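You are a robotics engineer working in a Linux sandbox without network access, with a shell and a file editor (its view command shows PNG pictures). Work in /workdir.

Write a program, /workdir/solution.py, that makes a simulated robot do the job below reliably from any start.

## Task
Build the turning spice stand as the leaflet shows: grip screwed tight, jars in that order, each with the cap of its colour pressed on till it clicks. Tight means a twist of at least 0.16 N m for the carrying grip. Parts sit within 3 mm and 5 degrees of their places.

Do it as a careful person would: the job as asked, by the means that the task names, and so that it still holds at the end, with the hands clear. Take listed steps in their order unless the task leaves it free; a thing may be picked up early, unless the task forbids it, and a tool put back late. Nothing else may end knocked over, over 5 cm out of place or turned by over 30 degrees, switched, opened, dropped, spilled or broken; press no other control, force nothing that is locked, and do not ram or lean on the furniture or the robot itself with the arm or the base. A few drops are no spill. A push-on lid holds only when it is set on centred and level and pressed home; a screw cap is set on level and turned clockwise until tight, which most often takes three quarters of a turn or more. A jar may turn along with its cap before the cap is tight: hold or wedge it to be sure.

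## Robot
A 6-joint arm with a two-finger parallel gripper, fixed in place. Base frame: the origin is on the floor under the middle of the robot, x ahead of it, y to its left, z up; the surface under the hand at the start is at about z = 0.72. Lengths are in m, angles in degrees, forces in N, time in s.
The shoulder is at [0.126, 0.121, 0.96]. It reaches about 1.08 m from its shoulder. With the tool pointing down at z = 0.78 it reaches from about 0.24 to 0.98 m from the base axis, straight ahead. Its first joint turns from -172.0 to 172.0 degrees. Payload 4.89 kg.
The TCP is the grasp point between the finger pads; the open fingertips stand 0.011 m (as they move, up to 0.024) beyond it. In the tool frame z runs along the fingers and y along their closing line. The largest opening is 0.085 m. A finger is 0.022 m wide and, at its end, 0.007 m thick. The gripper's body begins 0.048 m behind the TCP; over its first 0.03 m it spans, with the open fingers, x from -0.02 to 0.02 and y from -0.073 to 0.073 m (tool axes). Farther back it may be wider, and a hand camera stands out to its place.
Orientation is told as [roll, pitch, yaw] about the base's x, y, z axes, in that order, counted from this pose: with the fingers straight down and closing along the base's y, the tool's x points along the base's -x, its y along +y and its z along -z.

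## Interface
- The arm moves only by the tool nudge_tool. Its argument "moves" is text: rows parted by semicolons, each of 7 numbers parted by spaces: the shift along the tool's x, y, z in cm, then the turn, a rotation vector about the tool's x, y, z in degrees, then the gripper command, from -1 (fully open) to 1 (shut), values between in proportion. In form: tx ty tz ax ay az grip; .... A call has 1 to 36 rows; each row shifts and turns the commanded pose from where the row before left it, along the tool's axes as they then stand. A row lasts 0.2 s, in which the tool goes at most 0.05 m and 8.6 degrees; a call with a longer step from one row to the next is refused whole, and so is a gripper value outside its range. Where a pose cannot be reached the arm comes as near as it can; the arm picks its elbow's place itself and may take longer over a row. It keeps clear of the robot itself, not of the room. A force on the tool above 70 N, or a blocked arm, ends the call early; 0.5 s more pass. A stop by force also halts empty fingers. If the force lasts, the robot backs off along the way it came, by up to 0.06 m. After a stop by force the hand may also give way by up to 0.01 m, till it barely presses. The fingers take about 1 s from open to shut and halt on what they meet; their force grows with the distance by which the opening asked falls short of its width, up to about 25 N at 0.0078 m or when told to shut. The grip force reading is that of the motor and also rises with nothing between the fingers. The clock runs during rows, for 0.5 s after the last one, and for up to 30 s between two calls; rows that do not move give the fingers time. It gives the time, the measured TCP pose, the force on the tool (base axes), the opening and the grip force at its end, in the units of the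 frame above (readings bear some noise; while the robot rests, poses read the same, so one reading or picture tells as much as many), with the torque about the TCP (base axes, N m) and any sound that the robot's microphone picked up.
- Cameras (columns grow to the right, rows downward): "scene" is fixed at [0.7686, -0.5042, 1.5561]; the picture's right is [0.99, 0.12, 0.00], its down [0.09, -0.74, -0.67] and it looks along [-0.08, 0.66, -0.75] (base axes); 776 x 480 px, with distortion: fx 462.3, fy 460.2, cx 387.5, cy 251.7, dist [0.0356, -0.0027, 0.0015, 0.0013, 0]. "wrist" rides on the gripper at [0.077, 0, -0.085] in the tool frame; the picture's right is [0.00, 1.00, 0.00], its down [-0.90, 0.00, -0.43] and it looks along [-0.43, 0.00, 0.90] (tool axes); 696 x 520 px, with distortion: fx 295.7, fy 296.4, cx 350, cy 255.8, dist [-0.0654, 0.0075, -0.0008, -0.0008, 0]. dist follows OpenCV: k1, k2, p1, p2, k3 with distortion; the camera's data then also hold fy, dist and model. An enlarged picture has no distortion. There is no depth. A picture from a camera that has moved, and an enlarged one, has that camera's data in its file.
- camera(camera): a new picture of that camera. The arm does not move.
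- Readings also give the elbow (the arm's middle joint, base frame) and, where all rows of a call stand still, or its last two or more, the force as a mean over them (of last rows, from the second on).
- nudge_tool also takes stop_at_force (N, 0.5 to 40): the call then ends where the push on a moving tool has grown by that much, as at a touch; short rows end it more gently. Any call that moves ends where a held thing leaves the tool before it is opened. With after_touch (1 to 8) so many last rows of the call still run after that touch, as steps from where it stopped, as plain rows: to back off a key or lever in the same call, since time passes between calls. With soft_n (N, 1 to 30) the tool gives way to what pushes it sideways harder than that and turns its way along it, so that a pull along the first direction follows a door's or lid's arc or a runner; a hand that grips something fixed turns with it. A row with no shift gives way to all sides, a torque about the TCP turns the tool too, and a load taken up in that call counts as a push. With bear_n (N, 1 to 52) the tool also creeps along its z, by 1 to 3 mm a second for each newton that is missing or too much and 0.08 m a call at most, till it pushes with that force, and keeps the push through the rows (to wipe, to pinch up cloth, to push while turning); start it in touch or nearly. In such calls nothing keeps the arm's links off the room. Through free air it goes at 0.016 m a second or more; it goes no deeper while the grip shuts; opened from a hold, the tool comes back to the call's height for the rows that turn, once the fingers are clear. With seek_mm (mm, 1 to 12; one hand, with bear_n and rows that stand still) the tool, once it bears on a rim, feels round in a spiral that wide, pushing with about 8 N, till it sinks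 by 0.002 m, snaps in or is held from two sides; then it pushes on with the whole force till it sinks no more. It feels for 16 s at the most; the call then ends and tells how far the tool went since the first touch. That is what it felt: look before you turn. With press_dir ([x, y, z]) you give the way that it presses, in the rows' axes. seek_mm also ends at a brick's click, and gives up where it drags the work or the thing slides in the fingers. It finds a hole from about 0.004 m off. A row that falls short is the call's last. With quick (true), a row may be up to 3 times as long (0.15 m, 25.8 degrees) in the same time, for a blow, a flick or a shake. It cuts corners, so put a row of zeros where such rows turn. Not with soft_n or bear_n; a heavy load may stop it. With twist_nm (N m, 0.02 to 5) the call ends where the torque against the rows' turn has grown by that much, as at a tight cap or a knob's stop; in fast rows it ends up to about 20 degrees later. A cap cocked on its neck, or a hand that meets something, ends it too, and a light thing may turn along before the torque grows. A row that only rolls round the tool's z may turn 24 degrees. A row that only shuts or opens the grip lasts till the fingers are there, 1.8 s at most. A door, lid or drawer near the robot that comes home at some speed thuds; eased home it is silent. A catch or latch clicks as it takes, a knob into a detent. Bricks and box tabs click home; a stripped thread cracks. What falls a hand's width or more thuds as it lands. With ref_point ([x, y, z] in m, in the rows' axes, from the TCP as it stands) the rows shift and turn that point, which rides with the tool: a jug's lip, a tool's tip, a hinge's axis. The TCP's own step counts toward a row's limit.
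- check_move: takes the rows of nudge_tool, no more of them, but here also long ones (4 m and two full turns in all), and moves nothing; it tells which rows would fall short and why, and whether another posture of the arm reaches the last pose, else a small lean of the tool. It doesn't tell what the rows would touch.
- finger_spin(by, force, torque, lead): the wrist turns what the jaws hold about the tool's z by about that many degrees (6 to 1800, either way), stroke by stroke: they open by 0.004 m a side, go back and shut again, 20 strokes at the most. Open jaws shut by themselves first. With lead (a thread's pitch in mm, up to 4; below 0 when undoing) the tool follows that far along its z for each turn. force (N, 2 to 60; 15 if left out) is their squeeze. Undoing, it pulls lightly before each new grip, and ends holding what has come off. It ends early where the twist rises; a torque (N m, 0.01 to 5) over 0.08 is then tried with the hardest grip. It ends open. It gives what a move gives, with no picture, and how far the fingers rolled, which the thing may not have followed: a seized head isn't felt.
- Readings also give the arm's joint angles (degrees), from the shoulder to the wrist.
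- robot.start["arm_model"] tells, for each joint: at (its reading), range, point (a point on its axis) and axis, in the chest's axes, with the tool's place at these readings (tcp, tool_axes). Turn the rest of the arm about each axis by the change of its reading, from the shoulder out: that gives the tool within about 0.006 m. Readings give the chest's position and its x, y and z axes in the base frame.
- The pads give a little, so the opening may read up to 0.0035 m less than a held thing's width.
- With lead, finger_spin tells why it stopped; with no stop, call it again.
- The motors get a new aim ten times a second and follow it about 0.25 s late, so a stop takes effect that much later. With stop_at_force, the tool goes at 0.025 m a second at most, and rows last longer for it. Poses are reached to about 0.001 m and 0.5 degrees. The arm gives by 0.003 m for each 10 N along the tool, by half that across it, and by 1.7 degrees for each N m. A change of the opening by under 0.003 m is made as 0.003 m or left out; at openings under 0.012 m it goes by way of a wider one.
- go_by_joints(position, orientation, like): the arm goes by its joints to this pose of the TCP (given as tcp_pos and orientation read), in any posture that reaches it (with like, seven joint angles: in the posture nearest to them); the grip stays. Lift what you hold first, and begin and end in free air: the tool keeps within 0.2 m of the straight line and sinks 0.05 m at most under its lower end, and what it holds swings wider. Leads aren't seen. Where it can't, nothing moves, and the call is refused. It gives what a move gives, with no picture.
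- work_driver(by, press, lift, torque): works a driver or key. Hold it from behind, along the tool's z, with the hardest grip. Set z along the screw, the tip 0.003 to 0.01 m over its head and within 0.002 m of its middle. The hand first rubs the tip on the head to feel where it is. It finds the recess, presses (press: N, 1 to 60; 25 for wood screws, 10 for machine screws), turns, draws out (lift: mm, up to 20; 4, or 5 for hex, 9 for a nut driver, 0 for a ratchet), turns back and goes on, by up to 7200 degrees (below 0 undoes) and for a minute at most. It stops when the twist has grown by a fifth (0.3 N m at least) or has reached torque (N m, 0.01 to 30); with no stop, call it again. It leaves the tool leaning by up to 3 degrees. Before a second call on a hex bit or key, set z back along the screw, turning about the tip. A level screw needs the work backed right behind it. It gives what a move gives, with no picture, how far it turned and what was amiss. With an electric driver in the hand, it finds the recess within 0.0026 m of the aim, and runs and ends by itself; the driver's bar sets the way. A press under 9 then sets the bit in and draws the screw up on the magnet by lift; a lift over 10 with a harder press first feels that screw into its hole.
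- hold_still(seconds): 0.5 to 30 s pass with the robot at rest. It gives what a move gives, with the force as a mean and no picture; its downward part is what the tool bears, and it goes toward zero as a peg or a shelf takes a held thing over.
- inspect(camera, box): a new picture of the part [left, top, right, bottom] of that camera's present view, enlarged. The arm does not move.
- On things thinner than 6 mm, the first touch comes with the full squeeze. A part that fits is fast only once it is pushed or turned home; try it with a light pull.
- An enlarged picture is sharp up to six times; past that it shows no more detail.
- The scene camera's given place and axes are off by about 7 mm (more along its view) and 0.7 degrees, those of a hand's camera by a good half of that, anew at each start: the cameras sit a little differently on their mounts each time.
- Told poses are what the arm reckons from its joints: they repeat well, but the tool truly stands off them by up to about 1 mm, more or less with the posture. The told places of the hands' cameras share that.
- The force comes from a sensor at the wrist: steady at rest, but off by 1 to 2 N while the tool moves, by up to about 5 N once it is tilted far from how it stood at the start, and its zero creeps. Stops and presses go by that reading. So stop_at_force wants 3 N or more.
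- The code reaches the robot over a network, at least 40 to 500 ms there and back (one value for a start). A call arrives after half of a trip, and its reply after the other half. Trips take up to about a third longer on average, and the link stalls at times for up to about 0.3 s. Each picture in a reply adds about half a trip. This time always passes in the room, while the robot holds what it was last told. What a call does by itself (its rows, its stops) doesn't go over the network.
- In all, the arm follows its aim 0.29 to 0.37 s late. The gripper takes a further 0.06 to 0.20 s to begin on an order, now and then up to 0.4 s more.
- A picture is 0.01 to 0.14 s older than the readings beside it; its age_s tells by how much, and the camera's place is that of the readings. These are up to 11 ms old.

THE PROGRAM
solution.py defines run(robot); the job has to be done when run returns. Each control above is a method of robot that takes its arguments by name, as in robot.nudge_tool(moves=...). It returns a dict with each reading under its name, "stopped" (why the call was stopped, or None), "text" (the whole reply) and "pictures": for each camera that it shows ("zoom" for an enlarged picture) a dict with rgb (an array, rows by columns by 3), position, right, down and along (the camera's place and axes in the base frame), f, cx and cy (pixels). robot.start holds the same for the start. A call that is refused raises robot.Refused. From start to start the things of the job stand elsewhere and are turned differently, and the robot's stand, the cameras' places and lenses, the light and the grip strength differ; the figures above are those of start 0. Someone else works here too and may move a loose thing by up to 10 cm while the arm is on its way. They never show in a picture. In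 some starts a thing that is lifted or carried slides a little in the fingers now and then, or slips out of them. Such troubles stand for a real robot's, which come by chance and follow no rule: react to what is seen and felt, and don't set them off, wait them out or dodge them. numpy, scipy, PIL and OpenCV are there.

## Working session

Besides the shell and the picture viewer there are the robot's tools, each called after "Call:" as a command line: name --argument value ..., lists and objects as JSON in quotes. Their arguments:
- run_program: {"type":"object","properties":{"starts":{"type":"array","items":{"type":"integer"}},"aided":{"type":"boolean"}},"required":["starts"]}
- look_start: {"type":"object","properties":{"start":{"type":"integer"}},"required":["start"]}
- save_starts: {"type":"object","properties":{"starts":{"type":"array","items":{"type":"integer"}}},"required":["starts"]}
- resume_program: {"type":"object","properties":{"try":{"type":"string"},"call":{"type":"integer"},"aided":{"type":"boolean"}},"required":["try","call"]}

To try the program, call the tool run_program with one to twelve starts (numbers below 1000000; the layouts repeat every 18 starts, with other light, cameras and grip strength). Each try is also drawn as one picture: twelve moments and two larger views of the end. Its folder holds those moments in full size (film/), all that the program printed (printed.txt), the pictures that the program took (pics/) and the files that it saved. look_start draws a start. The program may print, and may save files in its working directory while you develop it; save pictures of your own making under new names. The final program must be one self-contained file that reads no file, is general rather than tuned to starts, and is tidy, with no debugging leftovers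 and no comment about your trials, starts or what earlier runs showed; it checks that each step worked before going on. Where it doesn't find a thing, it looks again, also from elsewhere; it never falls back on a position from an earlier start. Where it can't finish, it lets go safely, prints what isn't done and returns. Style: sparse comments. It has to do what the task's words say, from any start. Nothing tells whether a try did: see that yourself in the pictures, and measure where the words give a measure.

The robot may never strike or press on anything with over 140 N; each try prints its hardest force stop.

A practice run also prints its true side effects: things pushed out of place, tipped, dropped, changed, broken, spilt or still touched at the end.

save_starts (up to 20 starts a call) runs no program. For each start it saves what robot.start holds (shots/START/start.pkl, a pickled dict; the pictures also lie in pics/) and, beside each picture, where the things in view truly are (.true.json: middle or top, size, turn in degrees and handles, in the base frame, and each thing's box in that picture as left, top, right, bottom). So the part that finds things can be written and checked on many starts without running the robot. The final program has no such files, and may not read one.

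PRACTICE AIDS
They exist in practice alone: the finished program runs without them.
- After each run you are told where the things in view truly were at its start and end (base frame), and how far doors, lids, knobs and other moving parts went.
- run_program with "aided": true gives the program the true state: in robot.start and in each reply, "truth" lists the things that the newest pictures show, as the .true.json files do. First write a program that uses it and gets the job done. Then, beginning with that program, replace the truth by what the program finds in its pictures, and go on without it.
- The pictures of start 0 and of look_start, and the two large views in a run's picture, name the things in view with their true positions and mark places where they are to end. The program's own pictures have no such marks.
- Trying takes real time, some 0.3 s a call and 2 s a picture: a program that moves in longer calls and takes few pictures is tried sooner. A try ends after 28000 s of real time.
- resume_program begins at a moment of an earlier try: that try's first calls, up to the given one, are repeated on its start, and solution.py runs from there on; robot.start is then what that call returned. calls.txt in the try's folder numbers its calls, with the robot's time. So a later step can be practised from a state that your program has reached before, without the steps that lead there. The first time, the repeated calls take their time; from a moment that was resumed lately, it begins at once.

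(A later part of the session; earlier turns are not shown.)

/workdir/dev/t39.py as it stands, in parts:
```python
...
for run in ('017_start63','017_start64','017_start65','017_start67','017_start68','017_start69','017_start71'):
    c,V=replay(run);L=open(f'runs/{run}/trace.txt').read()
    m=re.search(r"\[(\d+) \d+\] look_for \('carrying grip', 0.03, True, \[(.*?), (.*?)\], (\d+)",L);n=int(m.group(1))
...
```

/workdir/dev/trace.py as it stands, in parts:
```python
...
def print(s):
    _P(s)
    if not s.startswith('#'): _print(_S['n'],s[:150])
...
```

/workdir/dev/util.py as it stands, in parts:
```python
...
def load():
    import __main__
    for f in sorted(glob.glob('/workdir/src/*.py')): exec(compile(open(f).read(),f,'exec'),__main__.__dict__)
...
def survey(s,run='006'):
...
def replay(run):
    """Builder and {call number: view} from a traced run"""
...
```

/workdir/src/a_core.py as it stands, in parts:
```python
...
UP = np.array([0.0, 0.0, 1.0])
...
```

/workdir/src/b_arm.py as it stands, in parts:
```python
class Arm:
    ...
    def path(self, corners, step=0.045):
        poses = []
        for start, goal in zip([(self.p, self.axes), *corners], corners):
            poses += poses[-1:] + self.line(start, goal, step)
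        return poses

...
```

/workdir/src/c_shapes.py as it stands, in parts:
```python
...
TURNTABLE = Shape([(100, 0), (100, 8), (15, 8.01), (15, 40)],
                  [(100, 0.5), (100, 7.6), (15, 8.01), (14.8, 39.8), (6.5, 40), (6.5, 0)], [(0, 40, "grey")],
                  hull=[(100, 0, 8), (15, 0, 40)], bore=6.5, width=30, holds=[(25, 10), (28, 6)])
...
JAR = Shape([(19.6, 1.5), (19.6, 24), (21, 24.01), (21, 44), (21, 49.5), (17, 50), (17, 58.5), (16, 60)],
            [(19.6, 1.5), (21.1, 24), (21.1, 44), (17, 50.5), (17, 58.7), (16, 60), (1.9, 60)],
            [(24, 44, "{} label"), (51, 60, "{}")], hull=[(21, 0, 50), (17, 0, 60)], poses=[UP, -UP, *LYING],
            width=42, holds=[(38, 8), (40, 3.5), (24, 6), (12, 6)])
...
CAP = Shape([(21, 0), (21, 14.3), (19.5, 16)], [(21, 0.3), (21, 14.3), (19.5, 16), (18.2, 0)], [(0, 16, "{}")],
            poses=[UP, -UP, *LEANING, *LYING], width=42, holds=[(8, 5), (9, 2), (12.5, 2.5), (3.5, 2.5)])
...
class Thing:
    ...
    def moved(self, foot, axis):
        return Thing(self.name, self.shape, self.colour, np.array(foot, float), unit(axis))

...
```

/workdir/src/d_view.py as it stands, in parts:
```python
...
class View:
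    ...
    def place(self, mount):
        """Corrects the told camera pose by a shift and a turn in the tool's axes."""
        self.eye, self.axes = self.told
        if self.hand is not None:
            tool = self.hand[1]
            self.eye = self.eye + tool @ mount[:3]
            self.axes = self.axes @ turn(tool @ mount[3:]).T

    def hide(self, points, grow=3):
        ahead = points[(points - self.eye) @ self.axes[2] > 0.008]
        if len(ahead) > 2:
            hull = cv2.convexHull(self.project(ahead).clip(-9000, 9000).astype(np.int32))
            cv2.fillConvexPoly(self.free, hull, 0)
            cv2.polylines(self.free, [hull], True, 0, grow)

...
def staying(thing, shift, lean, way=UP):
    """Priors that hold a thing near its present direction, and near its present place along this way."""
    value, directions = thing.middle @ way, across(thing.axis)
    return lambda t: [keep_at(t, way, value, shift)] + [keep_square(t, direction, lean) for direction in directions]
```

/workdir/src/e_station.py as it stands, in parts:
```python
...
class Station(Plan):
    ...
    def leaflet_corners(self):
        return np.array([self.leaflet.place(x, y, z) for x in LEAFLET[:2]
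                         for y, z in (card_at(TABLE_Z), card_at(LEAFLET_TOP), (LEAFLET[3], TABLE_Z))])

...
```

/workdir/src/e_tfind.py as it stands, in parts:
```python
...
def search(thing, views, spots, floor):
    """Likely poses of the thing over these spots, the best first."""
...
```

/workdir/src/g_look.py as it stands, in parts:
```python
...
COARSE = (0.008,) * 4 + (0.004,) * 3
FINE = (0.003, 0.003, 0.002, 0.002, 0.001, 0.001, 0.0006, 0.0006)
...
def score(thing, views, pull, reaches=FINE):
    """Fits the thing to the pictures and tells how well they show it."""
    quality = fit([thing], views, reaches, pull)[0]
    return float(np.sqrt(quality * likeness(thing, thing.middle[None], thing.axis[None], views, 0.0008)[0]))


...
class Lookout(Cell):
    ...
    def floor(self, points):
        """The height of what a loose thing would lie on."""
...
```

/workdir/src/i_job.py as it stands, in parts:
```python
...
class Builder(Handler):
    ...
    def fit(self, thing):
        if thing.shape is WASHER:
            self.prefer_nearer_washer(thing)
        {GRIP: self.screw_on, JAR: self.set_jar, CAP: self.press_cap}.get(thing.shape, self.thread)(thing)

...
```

View /workdir/dev/a.png

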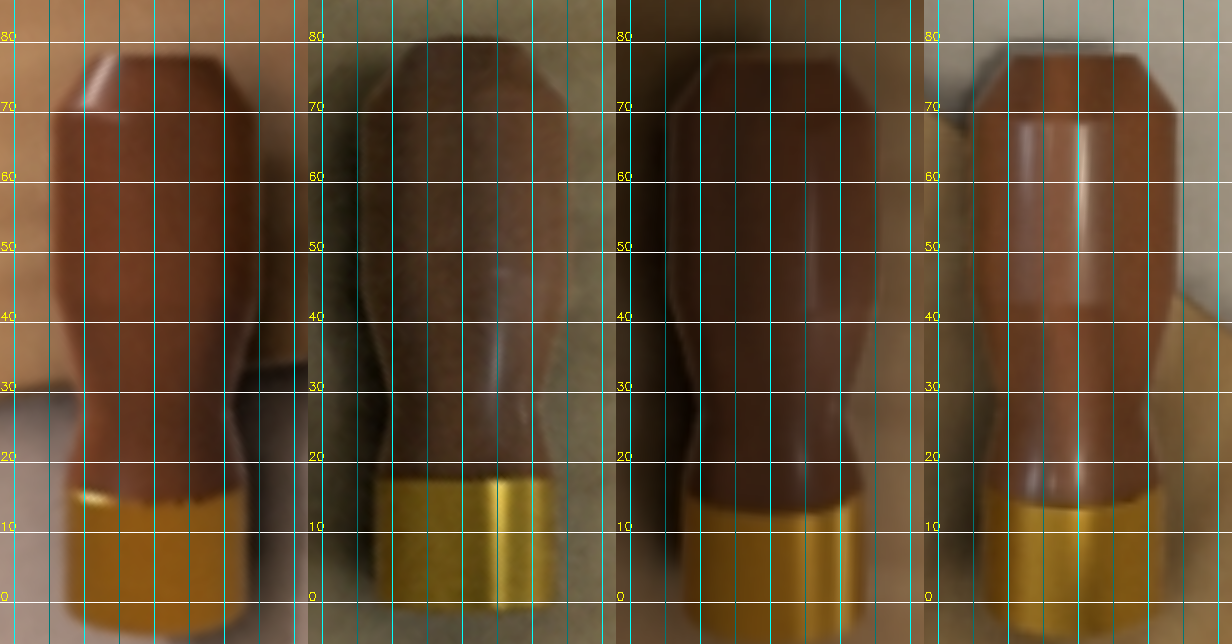

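View /workdir/dev/b.png

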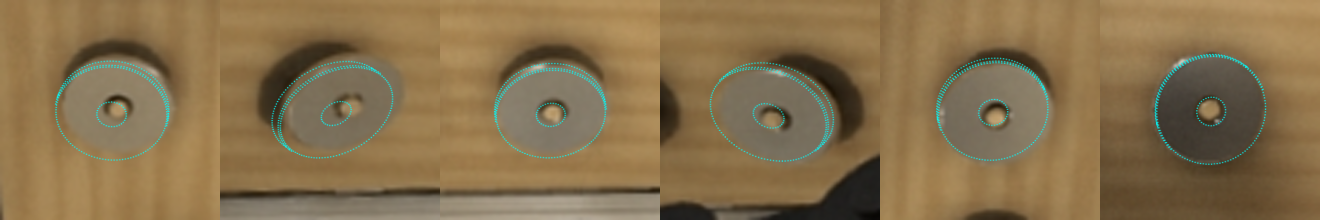

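```bash
cd /workdir && cat > dev/t40.py <<'EOF'
import sys,re,time;sys.path.insert(0,'dev')
from util import *
load()
np.set_printoptions(linewidth=200,suppress=True)
for run in sys.argv[1:]:
    c,V=replay(run);L=open(f'runs/{run}/trace.txt').read()
    n=int(re.search(r"\[(\d+) \d+\] survey",L).group(1));n0=int(re.search(r"\[(\d+) \d+\] find_base",L).group(1))
    cal=[V[l['n']] for l in V.log if l['n']<=n0];dz=V.log[len(cal)]['offset']
    for v in cal: v.told=(v.told[0]+dz,v.told[1]);v.place(c.mount)
    sv=[V[l['n']] for l in V.log if n0<l['n']<=n]
    for v in sv: v.hide(c.station.leaflet_corners(),1)
    line=re.search(r"\] survey.*",L).group(0);T=[]
    for t in c.things:
        m=re.search(t.name+r" \[(.*?), (.*?)\] t0'",line)
        if m and t.shape in(JAR,CAP):
            p=c.station.place(float(m.group(1))/1000,float(m.group(2))/1000,0);p[2]=c.station.floor(p);T.append(t.moved(p,UP))
    base=c.station.base;m0=c.mount.copy()
    q0=fit(T+[base],sv,FINE,keep_upright);qc=[fit([base.moved(base.foot,UP)],[v],[.0005])[0].round(2) for v in cal]
    m=m0.copy();b0=base.foot.copy();q=fit(T+[base],sv+cal,COARSE+FINE*2,keep_upright,m);q1=fit(T+[base],sv,[.0006],keep_upright);qd=[fit([base.moved(base.foot,UP)],[v],[.0005])[0].round(2) for v in cal]
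    print(run,len(cal),'mount',(m0*1000).round(1),'change',((m-m0)*1000).round(1),'base',((base.foot-b0)*1000).round(1),'q',q0.mean().round(2),q1.mean().round(2),np.round(qc,2),np.round(qd,2))
EOF
export OMP_NUM_THREADS=1; python3 dev/t40.py 017_start6{3,4,5,6,7} > dev/o1.txt & python3 dev/t40.py 017_start{68,69,70,71}; wait; cat dev/o1.txt
```

```text
Traceback (most recent call last):
  File "/workdir/dev/t40.py", line 16, in <module>
    p=c.station.place(float(m.group(1))/1000,float(m.group(2))/1000,0);p[2]=c.station.floor(p);T.append(t.moved(p,UP))
                                             ~~~~~^^^^^^^^^^^^
ValueError: could not convert string to float: "183.8] t1', 'blue cap [426.6, -94.3] t24', 'orange cap [229.7, -62.1"
Traceback (most recent call last):
  File "/workdir/dev/t40.py", line 16, in <module>
    p=c.station.place(float(m.group(1))/1000,float(m.group(2))/1000,0);p[2]=c.station.floor(p);T.append(t.moved(p,UP))
                                             ~~~~~^^^^^^^^^^^^
ValueError: could not convert string to float: "199.0] t2', 'ginger jar [309.4, 25.9"
```

```bash
cd /workdir && sed -i 's/t.name+r" \\\[(.\*?), (.\*?)/t.name+r" \\[([-\\d.]+), ([-\\d.]+)/' dev/t40.py; export OMP_NUM_THREADS=1; python3 dev/t40.py 017_start6{3,4,5,6,7} > dev/o1.txt & python3 dev/t40.py 017_start{68,69,70,71}; wait; cat dev/o1.txt
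```

```text
017_start68 5 mount [ 1.1  1.1 -1.6  6.8 -5.   2.5] change [-0.6 -0.4  0.4 -0.7  2.1 -3.1] base [ 0.1  0.1 -1.1] q 0.57 0.61 [0.8  0.51 0.68 0.81 0.69] [0.81 0.67 0.73 0.9  0.77]
017_start69 5 mount [-2.9 -1.3  7.9 -4.4 -0.2 -2.2] change [-0.3  0.3 -0.2  1.4  0.9 -0.8] base [ 0.1 -0.1 -0.1] q 0.75 0.75 [0.88 0.9  0.86 0.94 0.81] [0.85 0.89 0.86 0.97 0.84]
017_start70 5 mount [ 0.8 -1.6  0.  -3.5  2.1  0.9] change [-0.2 -0.6 -0.3  0.6  1.3 -9.8] base [ 0.2 -0.2 -0.7] q 0.49 0.71 [0.79 0.81 0.61 0.81 0.67] [0.81 0.84 0.79 0.81 0.83]
017_start71 5 mount [-5.2  1.1 -0.7 -1.1 -0.3 -4.3] change [-0.2  0.4 -0.3  0.4  0.8  4.1] base [-0.2  0.1 -0.3] q 0.63 0.69 [0.84 0.84 0.64 0.84 0.87] [0.84 0.93 0.76 0.82 0.89]
017_start63 5 mount [ 2.2  0.2 -2.3 -3.  -1.3 -5.6] change [ 0.1  0.9  0.3  1.3 -0.5  7.5] base [ 0.   0.4 -0.7] q 0.51 0.69 [0.85 0.68 0.7  0.83 0.76] [0.88 0.83 0.8  0.93 0.79]
017_start64 5 mount [-2.3 -2.5 12.6 -3.3  2.3  2.1] change [-0.6  0.2 -0.1  0.3  2.1  0.7] base [-0.   0.1 -0.5] q 0.72 0.73 [0.86 0.89 0.84 0.96 0.81] [0.86 0.87 0.76 0.89 0.8 ]
017_start65 5 mount [ 3.1 -1.4 -8.   0.9 -3.8  2. ] change [-0.  -0.1  0.5  1.2 -0.3 -4.8] base [ 0.4 -0.5 -0.4] q 0.63 0.72 [0.76 0.73 0.67 0.92 0.7 ] [0.92 0.89 0.83 0.93 0.86]
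017_start66 5 mount [  1.6  -1.5  -2.5   0.4  -2.6 -19.7] change [-0.2  0.6  0.1  1.5  1.2  2.5] base [ 0.  -0.  -0.9] q 0.66 0.69 [0.87 0.81 0.8  0.77 0.83] [0.86 0.83 0.81 0.74 0.84]
017_start67 5 mount [  2.2   0.1   0.7 -17.    2.5 -12.5] change [ 0.6  2.6 -0.3  5.7 -2.6 11.4] base [0.4 0.3 0.7] q 0.49 0.67 [0.91 0.73 0.7  0.77 0.8 ] [0.93 0.74 0.49 0.85 0.78]
```

```bash
cd /workdir && cat > dev/t41.py <<'EOF'
import sys,re,time;sys.path.insert(0,'dev')
from util import *
load()
np.set_printoptions(linewidth=200,suppress=True)
for run in sys.argv[1:]:
    c,V=replay(run);L=open(f'runs/{run}/trace.txt').read()
    n=int(re.search(r"\[(\d+) \d+\] survey",L).group(1));n0=int(re.search(r"\[(\d+) \d+\] find_base",L).group(1))
    cal=[V[l['n']] for l in V.log if l['n']<=n0];dz=V.log[len(cal)]['offset']
    for v in cal: v.told=(v.told[0]+dz,v.told[1]);v.place(c.mount)
    sv=[V[l['n']] for l in V.log if n0<l['n']<=n]
    for v in sv: v.hide(c.station.leaflet_corners(),1)
    line=re.search(r"\] survey.*",L).group(0);T=[]
    for t in c.things:
        m=re.search(t.name+r" \[([-\d.]+), ([-\d.]+)\] t0'",line)
        if m and t.shape in(JAR,CAP):
            p=c.station.place(float(m.group(1))/1000,float(m.group(2))/1000,0);p[2]=c.station.floor(p);T.append(t.moved(p,UP))
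    base=c.station.base;m0=c.mount.copy();b0=base.foot.copy()
    m=m0.copy();t0=time.time();q=fit(T+[base],sv+cal,COARSE+FINE*2,keep_upright,m);t0=time.time()-t0
    m2=m.copy();q=fit(T+[base],sv+cal,FINE*2,keep_upright,m2)
    fit([base],cal,FINE+(.0005,)*3,keep_upright)
    H=[int(k) for k in re.findall(r"\[(\d+) \d+\] measure_held .*-1.0\]",L)][:14]
    res=[]
    for mm in (m0,m,m2):
        r=[]
        for k in H:
            v=V[k];v.place(mm);nm,f,a=v.held;p,ax,_=v.hand;t=[t for t in c.things if t.name==nm][0];t=t.moved(p+ax@f,ax@a);mid=t.middle
            if t.shape is TURNTABLE: continue
            s=score(t,[v],staying(t,.003,.0005,ax[:,2]));d=ax.T@(t.middle-mid)*1000;r.append([(ax.T@(t.middle-p))[1]*1000,d[0],d[2],s])
        res.append(np.median(r,axis=0).round(2))
    print(run,f'{t0:.0f}s',((m2-m)*1000).round(1),'base',((base.foot-b0)*1000).round(1),'held y,dx,dz,score',*res)
EOF
export OMP_NUM_THREADS=1; python3 dev/t41.py 017_start6{3,4,5,6,7} > dev/o1.txt & python3 dev/t41.py 017_start{68,69,70,71}; wait; cat dev/o1.txt
```

```text
017_start68 4s [ 0.   0.  -0.   0.1 -0.1 -0. ] base [ 0.  -0.  -0.3] held y,dx,dz,score [ 0.61  0.47 -0.96  0.75] [ 0.49  0.17 -0.38  0.75] [ 0.49  0.19 -0.38  0.75]
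017_start69 4s [-0.  0.  0.  0. -0.  0.] base [0.  0.  0.1] held y,dx,dz,score [ 0.31  0.12 -0.49  0.78] [ 0.55  0.13 -0.69  0.77] [ 0.55  0.13 -0.69  0.77]
017_start70 3s [ 0. -0.  0. -0.  0. -0.] base [-0.1 -0.   0. ] held y,dx,dz,score [ 0.    0.38 -0.8   0.74] [ 0.04  0.33 -1.04  0.74] [ 0.04  0.33 -1.04  0.74]
017_start71 4s [-0. -0. -0. -0.  0. -0.] base [ 0.  -0.   0.2] held y,dx,dz,score [ 0.22  0.2  -1.    0.71] [ 0.28  0.08 -1.23  0.71] [ 0.28  0.08 -1.23  0.71]
017_start63 3s [ 0.  0.  0.  0. -0.  0.] base [ 0.  -0.  -0.2] held y,dx,dz,score [-0.35  0.15 -0.75  0.75] [-0.15 -0.06 -0.45  0.74] [-0.15 -0.06 -0.45  0.74]
017_start64 4s [ 0.  0. -0.  0. -0. -0.] base [-0.  0.  0.] held y,dx,dz,score [ 0.35  0.46 -0.8   0.78] [ 0.48  0.04 -0.74  0.77] [ 0.47  0.04 -0.74  0.77]
017_start65 4s [-0.  0. -0.  0.  0. -0.] base [ 0.  -0.  -0.4] held y,dx,dz,score [-0.08  0.15 -0.85  0.73] [ 0.11  0.11 -0.36  0.73] [ 0.1   0.11 -0.36  0.73]
017_start66 4s [-0.  0. -0.  0.  0. -0.] base [-0.  -0.  -0.3] held y,dx,dz,score [ 0.57  0.32 -0.91  0.72] [ 0.84  0.2  -0.69  0.72] [ 0.83  0.2  -0.69  0.72]
017_start67 4s [-0.  -0.1 -0.  -0.3  0.1 -0.1] base [0.2 0.1 0.4] held y,dx,dz,score [-2.68  0.31 -1.01  0.85] [-1.68  0.48 -1.57  0.85] [-1.73  0.45 -1.59  0.85]
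```

```bash
cd /workdir && ls && mkdir -p bak/src5 && cp src/*.py bak/src5/ && wc -l src/*.py && cat src/g_look.py
```

```text
bak
dev
pics
runs
shots
solution.py
src
start0
  152 src/a_core.py
   85 src/b_arm.py
   37 src/b_hand.py
  125 src/c_shapes.py
  160 src/d_view.py
  173 src/e_station.py
  159 src/e_tfind.py
  146 src/f_motion.py
  209 src/g_look.py
  259 src/h_handle.py
  363 src/i_job.py
 1868 total


# ---------------------------------------------------------------- looking round

# Where the camera looks on its round (x, y from the post) and which way it faces there.
ROUND = ((0.2, 0.1, 0), (0.38, 0.26, 90), (0.47, 0.05, 0), (0.36, -0.1, -90), (0, -0.15, -90), (-0.36, -0.1, -90),
         (-0.52, 0.08, 180), (-0.46, 0.26, 90), (-0.22, 0.1, 180), (0, 0.1, -90))
WIDE = (0.025,) * 4 + (0.015,) * 3
COARSE = (0.008,) * 4 + (0.004,) * 3
FINE = (0.003, 0.003, 0.002, 0.002, 0.001, 0.001, 0.0006, 0.0006)
SEEN, IN_PLACE, SURE = 0.3, 0.37, 0.4


def score(thing, views, pull, reaches=FINE):
    """Fits the thing to the pictures and tells how well they show it."""
    quality = fit([thing], views, reaches, pull)[0]
    return float(np.sqrt(quality * likeness(thing, thing.middle[None], thing.axis[None], views, 0.0008)[0]))


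def wrong_way_up(thing, views):
    """A cap's two ends have one outline; the open one is told by the shade of its inner wall."""
    (first, second), t = across(thing.axis), np.radians(np.arange(0, 360, 5))[:, None, None]
    rays = (np.cos(t) * first + np.sin(t) * second) * np.arange(0.011, 0.0176, 0.0005)[:, None]
    votes = 0.0
    for view in views if thing.shape is CAP else ():
        facing, scale = unit(view.eye - thing.middle) @ thing.axis, view.scale(thing.middle)
        pixels = view.project(thing.point(CAP.height * (facing > 0)) + rays)
        pixels = pixels[view.shows(pixels).all(axis=1)]
        if abs(facing) > 0.35 and len(pixels) > len(rays) / 2:
            level = cv2.GaussianBlur(np.log(view.image.max(axis=2) + 15), (0, 0), max(0.7, 0.0003 * scale))
            hollow = np.percentile(np.ptp(view.sample(level, pixels), axis=1), 72) > 0.17
            votes += facing * abs(facing) * scale * (1 if hollow else -1)
    return votes > 0


def flat_poses(thing):
    """Poses near the thing's own in which it stands or lies flat on the table, the board or a peg."""
    shape = thing.shape
    levels = sorted({TABLE_Z, BOARD_Z, BOARD_Z + shape.perch})
    for level, axis in itertools.product(levels, (UP, -UP, unit(flat(thing.axis)))):
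        anchor = shape.height * (1 + axis[2]) / 2  # the upper end is seen best
        foot = thing.point(anchor) - anchor * axis
        sink = foot[2] + axis[2] * shape.height / 2 - rest_height(shape, axis) - level
        if axis @ thing.axis > 0.9 and abs(sink) < 0.005:
            yield thing.moved(foot - sink * UP, axis)


def settle(thing, views):
    """Refines a rough pose, preferring one in which the thing rests flat. Returns the score."""
    merit = 0.92 * score(thing, views, staying(thing, 0.004, 0.3))
    if thing.shape.reversible and thing.axis[2] < 0:
        thing.turn_over()
    for pose in list(flat_poses(thing)):
        other = score(pose, views, resting(pose), FINE if pose.axis[2] else (0.005,) * 3 + FINE)
        if other > merit:
            thing.foot, thing.axis, merit = pose.foot, pose.axis, other
    if wrong_way_up(thing, views):
        thing.turn_over()
    odd = 38 < thing.tilt < 60 or (thing.tilt > 135 and thing.shape is not CAP)
    return merit * (0.85 if odd else 1.0)


class Lookout(Cell):
    """Finds the station and the parts."""

    def find_base(self):
        """Finds the station in the scene camera, then the post and the hand camera's mount from close by."""
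        scene = View(self.robot.start["pictures"]["scene"])
        for attempt in range(3):
            centre = scene.eye + scene.axes[2] * (BOARD_Z - scene.eye[2]) / scene.axes[2][2]
            self.station = find_station(scene, centre, 0.3, bearing(centre) - 90 + np.arange(-75, 76, 2.0), 0.01)
            self.travel((self.station.place(0, 0, 0.96 + 0.04 * attempt), hanging(self.station.yaw - 90)))
            if self.calibrate():
                return
            self.mount[:] = 0
            self.travel((at_height(self.wide_pose[0], 1.0 + 0.05 * attempt), self.wide_pose[1]))
            scene = View(self.robot.camera(camera="scene")["pictures"]["scene"])
        raise Trouble("the base is not to be seen")

    def calibrate(self):
        views = [self.look()]
        self.station = find_station(views[0], self.station.base.foot, 0.07, [self.station.yaw], 0.005)
        base = self.station.base
        fit([base], views, WIDE + COARSE, resting(base))
        if fit([base.moved(base.foot, UP)], views, COARSE * 2 + FINE, keep_upright)[0] < 0.3:
            return False
        for side, lean in ((-180, 0), (-90, -28), (-90, 22), (-10, 0)):
            axes = hanging(self.station.yaw + side)
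            axes = turn(axes[:, 1] * np.radians(lean)) @ axes
            way = self.route((base.point(0.042) - 0.13 * axes[:, 2], axes))
            if way:
                self.follow(way)
                views.append(self.look())
        fit([base], views, WIDE + COARSE, resting(base), self.mount)
        fit([base], views, COARSE + FINE + (0.0005,) * 3, keep_upright, self.mount)
        if min(fit([base.moved(base.foot, UP)], [view], [0.0005])[0] for view in views) < 0.45:
            return False
        self.gain = white_balance(self.station, views[:1])
        self.arm.offset = UP * (BOARD_Z - base.foot[2])
        self.arm.note(self.arm.reply)
        self.station = Station(base.foot, self.station.yaw)
        return True

    def look_from(self, target, offset, side=None):
        self.face(target, offset, side)
        view = self.look()
        if not self.station.doubt:
            view.hide(self.station.leaflet_corners(), 1)
        return view

    def look_from_all(self, stops):
        """Pictures from those of these points of view that the arm can get to."""
        views = []
        for stop in stops:
            with contextlib.suppress(NoWay):
                views.append(self.look_from(*stop))
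        if not views:
            raise NoWay("there is no free point of view")
        return views

    def look_about(self, target, distance, count=3):
        """Pictures of a place from several sides."""
        sights = [unit(UP + 0.55 * heading(self.station.yaw + 90 + side)) for side in range(15, 360, 30)]
        room = np.array([self.station.wall_distance(target + np.outer((0.06, 0.12, distance), sight)).min()
                         for sight in sights])
        free = np.flatnonzero(room >= min(0.025, np.median(room)))
        picks = free[np.linspace(0, len(free), count, endpoint=False).astype(int) + len(free) // (2 * count)]
        return self.look_from_all((target, distance * sights[i]) for i in picks)

    def floor(self, points):
        """The height of what a loose thing would lie on."""
        level, radius = self.station.floor(points), np.linalg.norm(self.station.local(points), axis=-1)
        if any(thing.built and thing.shape is TURNTABLE for thing in self.things):
            level = np.where(radius < TURNTABLE.radius, DECK_Z + 0.005, level)
            for jar in [thing for thing in self.things if thing.built and thing.shape is JAR]:
                level[np.linalg.norm((points - jar.foot)[..., :2], axis=-1) < JAR.radius] = DECK_Z + JAR.height
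            return level
        return np.where(radius < BASE.radius, BOARD_Z + 0.012, level)

    def spots(self, taken, centre=None, radius=None):
        """A grid over the table, or over a circle on it, without the places that are taken."""
        x, y = np.meshgrid(np.arange(*TABLE[:2], 0.005), np.arange(*TABLE[2:], 0.005))
        spots = self.station.base.foot + np.column_stack([x.ravel(), y.ravel()]) @ self.station.axes
        if centre is not None:
            spots = spots[np.linalg.norm((spots - centre)[:, :2], axis=1) < radius]
        spots[:, 2] = self.floor(spots) + 0.004
        free = self.station.wall_distance(spots) > 0.008
        for thing in taken:
            free &= distance_to(thing, spots) > 0
        return spots[free]

    def candidates(self, thing, views, spots, taken):
        """Poses in which the pictures show the thing, as (score, pose), the best first."""
        found, last = [], [] if thing.foot is None else [thing.moved(thing.foot, thing.axis)]
        for pose in search(thing, views, spots, self.floor)[:8] + last:
            merit = settle(pose, [view for view in views if view.shows(view.project(pose.skin())).mean() > 0.3])
            free = all(distance_to(other, pose.middle) > 0 for other in taken)
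            if merit > SEEN and free and self.station.wall_distance(pose.skin()).min() > -0.012:
                found.append((merit, pose))
        return sorted(found, key=lambda entry: -entry[0])

    def go_round(self, shift=0):
        """Pictures of the whole table; another shift gives other points of view."""
        aside = 0.07 * heading(137.0 * shift) * (shift > 0)
        return self.look_from_all((self.station.place(x, y, BOARD_Z), 0.33 * UP + aside, self.station.yaw + side)
                                  for x, y, side in ROUND)

    def identify(self, views):
        """Finds all loose parts. Each place goes to one part only; one that is not seen keeps its last, if free."""
        loose = [thing for thing in self.things if not thing.built and thing is not self.carried]
        taken = [thing for thing in self.things if thing.built]
        for group in ([t for t in loose if t.shape is TURNTABLE], [t for t in loose if t.shape is not TURNTABLE]):
            spots, places, poses = self.spots(taken), [], {}
            merits = np.zeros((len(group), 9 * len(group)))
            for i, thing in enumerate(group):
                for merit, pose in self.candidates(thing, views, spots, taken):
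                    j = next((j for j, place in enumerate(places) if norm(place - pose.middle) < 0.028), len(places))
                    places[j:j + 1] = places[j:j + 1] or [pose.middle]
                    if merit > merits[i, j]:
                        merits[i, j], poses[i, j] = merit, pose
            for i, j in zip(*linear_sum_assignment(-merits)):
                if (i, j) in poses:
                    group[i].foot, group[i].axis = poses[i, j].foot, poses[i, j].axis
                    taken.append(group[i])
        for thing in loose:
            if thing not in taken and thing.foot is not None and any(distance_to(t, thing.middle) < 0 for t in taken):
                thing.foot = None

    def look_for(self, thing, radius):
        """Finds the thing within the radius of where it was."""
        taken = self.obstacles(thing)
        views = self.look_about(thing.middle, 0.17 + radius + 0.5 * thing.shape.radius)
        found = self.candidates(thing, views, self.spots(taken, thing.middle, radius), taken)
        if found and found[0][0] > (SURE if radius < 0.05 else SEEN):
            thing.foot, thing.axis = found[0][1].foot, found[0][1].axis
            return True
        return False

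    def locate(self, thing, moved=False):
        """Looks closely at the thing, and round about for it if it has gone."""
        if not moved and self.look_for(thing, 0.03):
            return
        if not (self.look_for(thing, 0.14) and (self.stands_plainly(thing) or self.look_for(thing, 0.03))):
            raise Trouble(f"the {thing.name} is not where it was")

    def stands_plainly(self, thing):
        """Whether it stands upright, far from the board's edge, where it might lean."""
        edge = abs(outside(self.station.local(thing.foot), BOARD))
        return thing.upright and (edge > 0.045 or thing.shape is TURNTABLE)
```

```bash
cd /workdir && cat src/d_view.py src/e_tfind.py
```

```text
# ---------------------------------------------------------------- pictures

class View:
    """A picture without distortion. `hand` is the tool's pose and opening if it rides on the hand."""

    def __init__(self, picture, hand=None, mount=None, gain=None, offset=0.0, shaded=False):
        self.lens = np.array([[picture["f"], 0, picture["cx"]],
                              [0, picture.get("fy", picture["f"]), picture["cy"]], [0, 0, 1.0]])
        distortion = np.array(picture.get("dist", np.zeros(5)), float)
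        rgb = np.ascontiguousarray(picture["rgb"], np.uint8)
        self.size = np.array(rgb.shape[1::-1])
        self.rgb = cv2.undistort(rgb, self.lens, distortion) if distortion.any() else rgb
        u, _, v = np.linalg.svd(np.array([picture["right"], picture["down"], picture["along"]], float))
        self.told = np.array(picture["position"], float) + offset, u @ v
        self.hand, self.gain, self.shaded = hand, gain, shaded
        self.place(np.zeros(6) if mount is None else mount)
        self.free = np.zeros(rgb.shape[:2], np.uint8)
        self.free[3:-3, 3:-3] = 1
        self.maps = {}
        if hand is not None:
            self.hide_hand()

    @property
    def image(self):
        return self.rgb.astype(np.float32)

    def place(self, mount):
        """Corrects the told camera pose by a shift and a turn in the tool's axes."""
        self.eye, self.axes = self.told
        if self.hand is not None:
            tool = self.hand[1]
            self.eye = self.eye + tool @ mount[:3]
            self.axes = self.axes @ turn(tool @ mount[3:]).T

    def hide(self, points, grow=3):
        ahead = points[(points - self.eye) @ self.axes[2] > 0.008]
        if len(ahead) > 2:
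            hull = cv2.convexHull(self.project(ahead).clip(-9000, 9000).astype(np.int32))
            cv2.fillConvexPoly(self.free, hull, 0)
            cv2.polylines(self.free, [hull], True, 0, grow)

    def hide_hand(self):
        p, axes, opening = self.hand
        parts = hand_parts(round(opening * 1000))
        for part in parts[:-2] + parts[-1:]:
            self.hide(p + part @ axes.T, 5)

    def project(self, points):
        c = (points - self.eye) @ (self.lens @ self.axes).T
        return c[..., :2] / np.maximum(c[..., 2:], 1e-3)

    def scale(self, point):
        """Pixels per metre at this point."""
        return self.lens[0, 0] / max((point - self.eye) @ self.axes[2], 0.02)

    def sample(self, image, pixels):
        rows = pixels.reshape(len(pixels), -1, 2).astype(np.float32)
        values = cv2.remap(image, rows, None, cv2.INTER_LINEAR)
        return values.reshape(pixels.shape[:-1] + image.shape[2:])

    def index(self, pixels):
        return tuple(np.clip(pixels[..., i] + 0.5, 0, self.size[i] - 1).astype(int) for i in (1, 0))

    def shows(self, pixels):
        return self.free[self.index(pixels)] > 0

    def match_edges(self, points, tangents, reach):
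        """For each model point: how far off the nearest picture edge lies (m), along which way, how clearly."""
        pixels = self.project(points)
        along = unit(self.project(points + 1e-4 * tangents) - pixels)
        normal = along[:, ::-1] * [1, -1]
        scale = self.scale(points.mean(axis=0))
        span = max(reach * scale, 1.5)
        stride = max(0.5, span / 12)
        offsets = np.arange(-int(span / stride) - 3, int(span / stride) + 4) * stride
        grid = pixels[:, None] + offsets[:, None] * normal[:, None]
        blur = round(max(0.6, 0.8 * stride), 1)
        if blur not in self.maps:
            self.maps[blur] = cv2.GaussianBlur(np.sqrt(self.image + 8) * 2000, (0, 0), blur).astype(np.uint16)
        profile = sum(self.sample(self.maps[blur], grid + k * along[:, None]) / 300 for k in (-1.5, 0, 1.5))
        slope = np.linalg.norm(profile[:, 2:] - profile[:, :-2], axis=2) / (2 * stride) * (blur + 0.6)
        left, mid, right = slope[:, :-2], slope[:, 1:-1], slope[:, 2:]
        merit = np.sqrt(mid) * ((mid >= left) & (mid > right)) * np.exp(-(offsets[2:-2] / span) ** 2 * 1.5)
        pick = np.arange(len(points)), merit.argmax(axis=1)
        bend = np.minimum(left[pick] - 2 * mid[pick] + right[pick], -1e-6)
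        found = offsets[2:-2][pick[1]] + stride * np.clip((left[pick] - right[pick]) / (2 * bend), -0.5, 0.5)
        clear = mid[pick] ** 2 / (mid[pick] ** 2 + 4.0 ** 2) * (merit[pick] > 0)
        way = np.stack([((self.project(points + 1e-5 * e) - pixels) * normal).sum(axis=1) for e in np.eye(3)], 1) / 1e-5
        gain = np.linalg.norm(way, axis=1)
        return found / gain, way / gain[:, None], clear, self.shows(grid[:, [0, len(offsets) // 2, -1]]).all(axis=1)


def fit(things, views, reaches, pull=None, mount=None):
    """Moves the things (and the camera's mount, if given) until their edges lie on those of the pictures.

    `pull` gives a thing's priors as rows (six weights for its shift and turn, wanted change).
    Returns, for each thing, the share of its edges that was found in place."""
    size = 6 * len(things) + 6
    for reach in reaches:
        rows, wanted = [np.eye(size) * np.tile([20.0, 20, 20, 1, 1, 1], len(things) + 1)], [np.zeros(size)]
        hits = np.zeros((len(things), 2))
        for (i, thing), view in itertools.product(enumerate(things), views):
            scale = view.scale(thing.middle)
            points, tangents = thing.edges(view.eye, max(0.001, 3 / scale))
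            keep = view.shows(view.project(points))
            if keep.sum() < 6:
                continue
            points = points[keep]
            off, way, clear, seen = view.match_edges(points, tangents[keep], reach)
            spread = max(0.35 * reach, 0.45 / scale)
            weight = seen * np.sqrt(clear) / (1 + (off / spread) ** 2) / (3 * spread)
            block = np.zeros((len(points), size))
            block[:, 6 * i:6 * i + 6] = np.hstack([way, np.cross(points - thing.middle, way)])
            if mount is not None:
                block[:, -6:] = -np.hstack([way @ view.hand[1], np.cross(points - view.eye, way) @ view.hand[1]])
            rows.append(block * weight[:, None])
            wanted.append(off * weight)
            hits[i] += (seen * clear * (np.abs(off) < max(0.0004, 0.8 / scale))).sum(), seen.sum()
        for i, thing in enumerate(things):
            for weights, change in (pull(thing) if pull else []) + [(np.append([0, 0, 0], thing.axis * 1e4), 0.0)]:
                rows.append(np.zeros((1, size)))
                rows[-1][0, 6 * i:6 * i + 6] = weights
                wanted.append([change])
        step = np.linalg.lstsq(np.vstack(rows), np.concatenate(wanted), rcond=None)[0].reshape(-1, 6)
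        for thing, change in zip(things, step):
            middle, thing.axis = thing.middle + change[:3], turn(change[3:]) @ thing.axis
            thing.foot = middle - thing.axis * thing.shape.height / 2
        if mount is not None:
            mount += step[-1]
            for view in views:
                view.place(mount)
    return hits[:, 0] / np.maximum(hits[:, 1], 12)


def keep_at(thing, direction, value, spread):
    """Prior: the thing's middle lies at `value` along the direction."""
    return np.append(direction, [0, 0, 0]) / spread, (value - thing.middle @ direction) / spread


def keep_square(thing, direction, spread):
    """Prior: the thing's axis is at right angles to the direction."""
    return np.append([0, 0, 0], np.cross(thing.axis, direction)) / spread, -(thing.axis @ direction) / spread


def keep_upright(thing, spread=1e-4):
    return [keep_square(thing, direction, spread) for direction in np.eye(3)[:2]]


def resting(thing):
    """Priors for a thing that is known to stand or lie flat at its present height."""
    height, stands = thing.middle[2], abs(thing.axis[2]) > 0.5
    return lambda t: [keep_at(t, UP, height, 0.0001), *(keep_upright(t) if stands else [keep_square(t, UP, 1e-4)])]


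def staying(thing, shift, lean, way=UP):
    """Priors that hold a thing near its present direction, and near its present place along this way."""
    value, directions = thing.middle @ way, across(thing.axis)
    return lambda t: [keep_at(t, way, value, shift)] + [keep_square(t, direction, lean) for direction in directions]


# ---------------------------------------------------------------- finding parts

CHANCE = 0.25  # what an edge that cannot be seen counts for
WOOD = np.array([0.87, 0.735, 0.525])
# Hue in degrees, saturation and brightness (the table top being 1), each as the range that counts fully.
COLOURS = {
    "red": ((-6, 8), (0.55, 1), (0.2, 2)), "orange": ((16, 27), (0.68, 1), (0.5, 2)),
    "yellow": ((44, 56), (0.62, 1), (0.55, 2)), "green": ((100, 160), (0.35, 1), (0.15, 2)),
    "blue": ((-150, -125), (0.35, 1), (0.2, 2)), "white": (None, (0, 0.17), (0.78, 2)),
    "black": (None, (0, 0.3), (0, 0.4)), "brass": ((34, 45), (0.6, 1), (0.3, 1.6)),
    "brown": ((8, 22), (0.42, 0.8), (0.12, 0.8)), "steel": (None, (0, 0.26), (0.45, 1.0)),
    "grey": (None, (0, 0.14), (0.35, 0.75)), "white label": (None, (0, 0.26), (0.6, 2)),
}


def white_balance(station, views):
    """The gains that give the board its known colour."""
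    spots = np.array([station.place(x, y, BOARD_Z) for x in np.arange(*BOARD[:2], 0.01)
                      for y in np.arange(*BOARD[2:], 0.01)])
    seen = np.vstack([view.sample(view.image, view.project(spots))[view.shows(view.project(spots))] for view in views])
    warmth = (seen[:, 0] - seen[:, 2]) / (seen.sum(axis=1) + 60)
    return WOOD / np.median(seen[np.abs(warmth - np.median(warmth)) < 0.04], axis=0)


def colour_map(view, colour):
    """How well each pixel fits the colour, in per cent; in the hand's shade, colour tells less."""
    if colour not in view.maps:
        rgb = cv2.GaussianBlur(view.image, (0, 0), 0.8) * view.gain.astype(np.float32)
        hue, saturation, value = cv2.split(cv2.cvtColor(rgb, cv2.COLOR_RGB2HSV))
        fits = np.ones_like(hue)
        for channel, span, soft in zip((wrap(hue), saturation, value), COLOURS[colour], (6, 0.12, 0.18)):
            if span:
                fits *= np.clip(1 - np.maximum(span[0] - channel, channel - span[1]) / soft, 0, 1)
        view.maps[colour] = np.rint(100 * np.maximum(fits, 0.5 * view.shaded)).astype(np.uint8)
    return view.maps[colour]


def paint_maps(view, thing):
    """The colour map of each painted zone of the thing."""
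    names = [name.format(thing.colour) for *_, name in thing.shape.paint]
    return np.dstack([colour_map(view, name if name in COLOURS else thing.colour) for name in names])


def edge_map(view, blur):
    """The local edge direction as a doubled-angle vector, whose length is the edge's clarity in per cent."""
    if ("edges", blur) not in view.maps:
        image = cv2.GaussianBlur(np.sqrt(view.image + 8) * 20, (0, 0), max(0.8, blur / 2))
        dx, dy = (cv2.Sobel(image, cv2.CV_32F, *order) / 8 for order in ((1, 0), (0, 1)))
        xx, yy, xy = (cv2.GaussianBlur((a * b).sum(axis=2), (0, 0), blur) for a, b in ((dx, dx), (dy, dy), (dx, dy)))
        vectors = np.dstack([yy - xx, -2 * xy]) / (xx + yy + 16 / blur)[..., None]
        view.maps["edges", blur] = np.rint(100 * vectors).astype(np.int8)
    return view.maps["edges", blur]


@functools.lru_cache(maxsize=None)
def aspects(shape):
    """Edge points, their tangents and painted points round the middle, as seen from each tenth degree of elevation."""
    profile = np.vstack([[shape.bore, 0], shape.outline, [shape.bore, shape.height]])
    length = np.linalg.norm(np.diff(profile, axis=0), axis=1)
    area = np.append(0, np.cumsum(length * (profile[1:, 0] + profile[:-1, 0])))
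    count = np.arange(1500)
    r, h = (np.interp((count + 0.5) / len(count) * area[-1], area, column) for column in profile.T)
    skin = np.column_stack([r * np.cos(2.39996 * count), r * np.sin(2.39996 * count), h])
    coat = np.full(len(count), -1)
    for index, (low, high, _) in enumerate(shape.paint):
        coat[(h >= low) & (h <= high)] = index
    middle, table = UP * shape.height / 2, []
    for elevation in np.radians(np.arange(-90, 91, 10)):
        eye = middle + 0.3 * np.array([np.cos(elevation), 0, np.sin(elevation)])
        points, tangents = shape.edges(eye, 0.002)
        painted = np.flatnonzero(shape.in_sight(skin, eye) & (coat >= 0))
        painted = painted if len(painted) else np.flatnonzero(coat >= 0)
        painted = painted[np.linspace(0, len(painted) - 1, 24).astype(int)]
        some = np.linspace(0, len(points) - 1, 64).astype(int)
        sight = unit(points - eye) * 0.3
        crowd = np.exp(-np.linalg.norm(sight[some, None] - sight, axis=2) ** 2 / 0.002 ** 2).sum(axis=1)
        table.append((points[some] - middle, tangents[some], len(points) / crowd, skin[painted] - middle, coat[painted]))
    return [np.array(column) for column in zip(*table)]


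def likeness(thing, middles, axes, views, slack):
    """How much the pictures look like the thing at each of these places, from 0 to 1."""
    points, tangents, share, painted, coat = aspects(thing.shape)
    share = share / share[9:].mean()
    sums = np.zeros((4, len(middles)))
    for view in views:
        near = np.flatnonzero(view.shows(view.project(middles)))
        if not len(near):
            continue
        toward, axis = unit(view.eye - middles[near]), axes[near]
        rise = (toward * axis).sum(axis=1)
        first = unit(toward - rise[:, None] * axis)
        frames = np.stack([first, np.cross(axis, first), axis], axis=1)
        aspect = np.rint(np.degrees(np.arcsin(rise.clip(-1, 1))) / 10).astype(int) + 9
        weight = 0.3 / np.linalg.norm(view.eye - middles[near], axis=1)
        rim = middles[near, None] + points[aspect] @ frames
        pixels = view.project(rim)
        u, v = unit(view.project(rim + 1e-4 * tangents[aspect] @ frames) - pixels).transpose(2, 0, 1)
        blur = 2 ** max(0, round(2 * np.log2(slack * view.scale(middles[near].mean(axis=0)))) / 2)
        edge, seen = edge_map(view, blur)[view.index(pixels)] / 100, view.shows(pixels)
        agree = np.maximum(edge[..., 0] * (u * u - v * v) + edge[..., 1] * 2 * u * v, -0.2)
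        sums[:2, near] += weight * [(seen * share[aspect] * (agree - CHANCE)).mean(axis=1), seen.mean(axis=1)]
        pixels = view.project(middles[near, None] + painted[aspect] @ frames)
        fits, seen = paint_maps(view, thing)[(*view.index(pixels), coat[aspect])] / 100, view.shows(pixels)
        sums[2:, near] += weight * [(seen * fits).mean(axis=1), seen.mean(axis=1)]
    return np.maximum(CHANCE + sums[0] / (sums[1] + 0.15), 0) * np.sqrt(sums[2] / (sums[3] + 0.15))


def rest_height(shape, axes):
    """How high the middle lies when the thing touches a level floor."""
    rise, (radius, low, high) = axes[..., 2:], shape.hull.T
    ends = np.maximum((shape.height / 2 - low) * rise, (shape.height / 2 - high) * rise)
    return (radius * np.sqrt(np.maximum(1 - rise ** 2, 0)) + ends).max(axis=-1)


def search(thing, views, spots, floor):
    """Likely poses of the thing over these spots, the best first."""
    shape, random = thing.shape, np.random.default_rng(0)
    probes = np.array([spots, spots])
    probes[..., 2] = floor(spots) + [[min(shape.radius, shape.height / 2)], [0.8 * shape.height]]
    glow, count = 0.0, 0.1
    for view in views:
        pixels, spread = view.project(probes), 0.5 * shape.radius * view.scale(spots.mean(axis=0))
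        paint, busy = paint_maps(view, thing).max(axis=2) / 100, ((edge_map(view, 1.0) / 100) ** 2).sum(axis=2)
        hint = np.minimum(cv2.GaussianBlur(paint, (0, 0), spread), 4 * cv2.GaussianBlur(busy, (0, 0), 1.5 * spread))
        glow, count = glow + hint[view.index(pixels)] * view.shows(pixels), count + view.shows(pixels)
    glow = (glow / count).max(axis=0)
    spots = spots[np.argsort(-glow)[:min(8000, (glow > 0.12).sum())]]
    if not len(spots):
        return []
    poses = np.array(shape.poses)
    axes, middles = np.tile(poses, (len(spots), 1)), np.repeat(spots, len(poses), axis=0)
    middles[:, 2] = floor(middles) + rest_height(shape, axes) + shape.perch / 2
    merit = np.concatenate([likeness(thing, middles[i:i + 1500], axes[i:i + 1500], views, 0.003)
                            for i in range(0, len(middles), 1500)])
    seeds = []
    while len(seeds) < 24 and merit.max() > 0.05:
        seeds.append(merit.argmax())
        near = np.linalg.norm(middles - middles[seeds[-1]], axis=1) < 0.45 * shape.radius
        merit[near & (axes @ axes[seeds[-1]] > 0.85)] = 0
    if not seeds:
        return []
    middles, axes, each = middles[seeds], axes[seeds], np.arange(len(seeds))
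    for size in (0.005, 0.004, 0.003, 0.003, 0.002, 0.002, 0.0015, 0.001, 0.001, 0.0007):
        scatter = random.normal(size=(2, len(seeds), 60, 3)) * size * np.linspace(0, 1, 60)[:, None] ** 0.5
        tried = middles[:, None] + scatter[0]
        leaning = unit(axes[:, None] + scatter[1] / max(shape.radius, shape.height / 2))
        raised = tried[..., 2] - floor(tried) - rest_height(shape, leaning)
        tried[..., 2] += raised.clip(-0.008, 0.02) - raised
        merit = likeness(thing, tried.reshape(-1, 3), leaning.reshape(-1, 3), views, 0.6 * size).reshape(len(seeds), -1)
        middles, axes = tried[each, merit.argmax(axis=1)], leaning[each, merit.argmax(axis=1)]
    found = []
    for i in np.argsort(-merit.max(axis=1) * np.where(axes[:, 2] < -0.5, 0.85, 1)):
        near = [pose for pose in found if norm(pose.middle - middles[i]) < 0.02]
        if len(near) < 4 and all(norm(pose.middle - middles[i]) > 0.008 or pose.axis @ axes[i] < 0.9 for pose in near):
            found.append(thing.moved(middles[i] - axes[i] * shape.height / 2, axes[i]))
    return found
```

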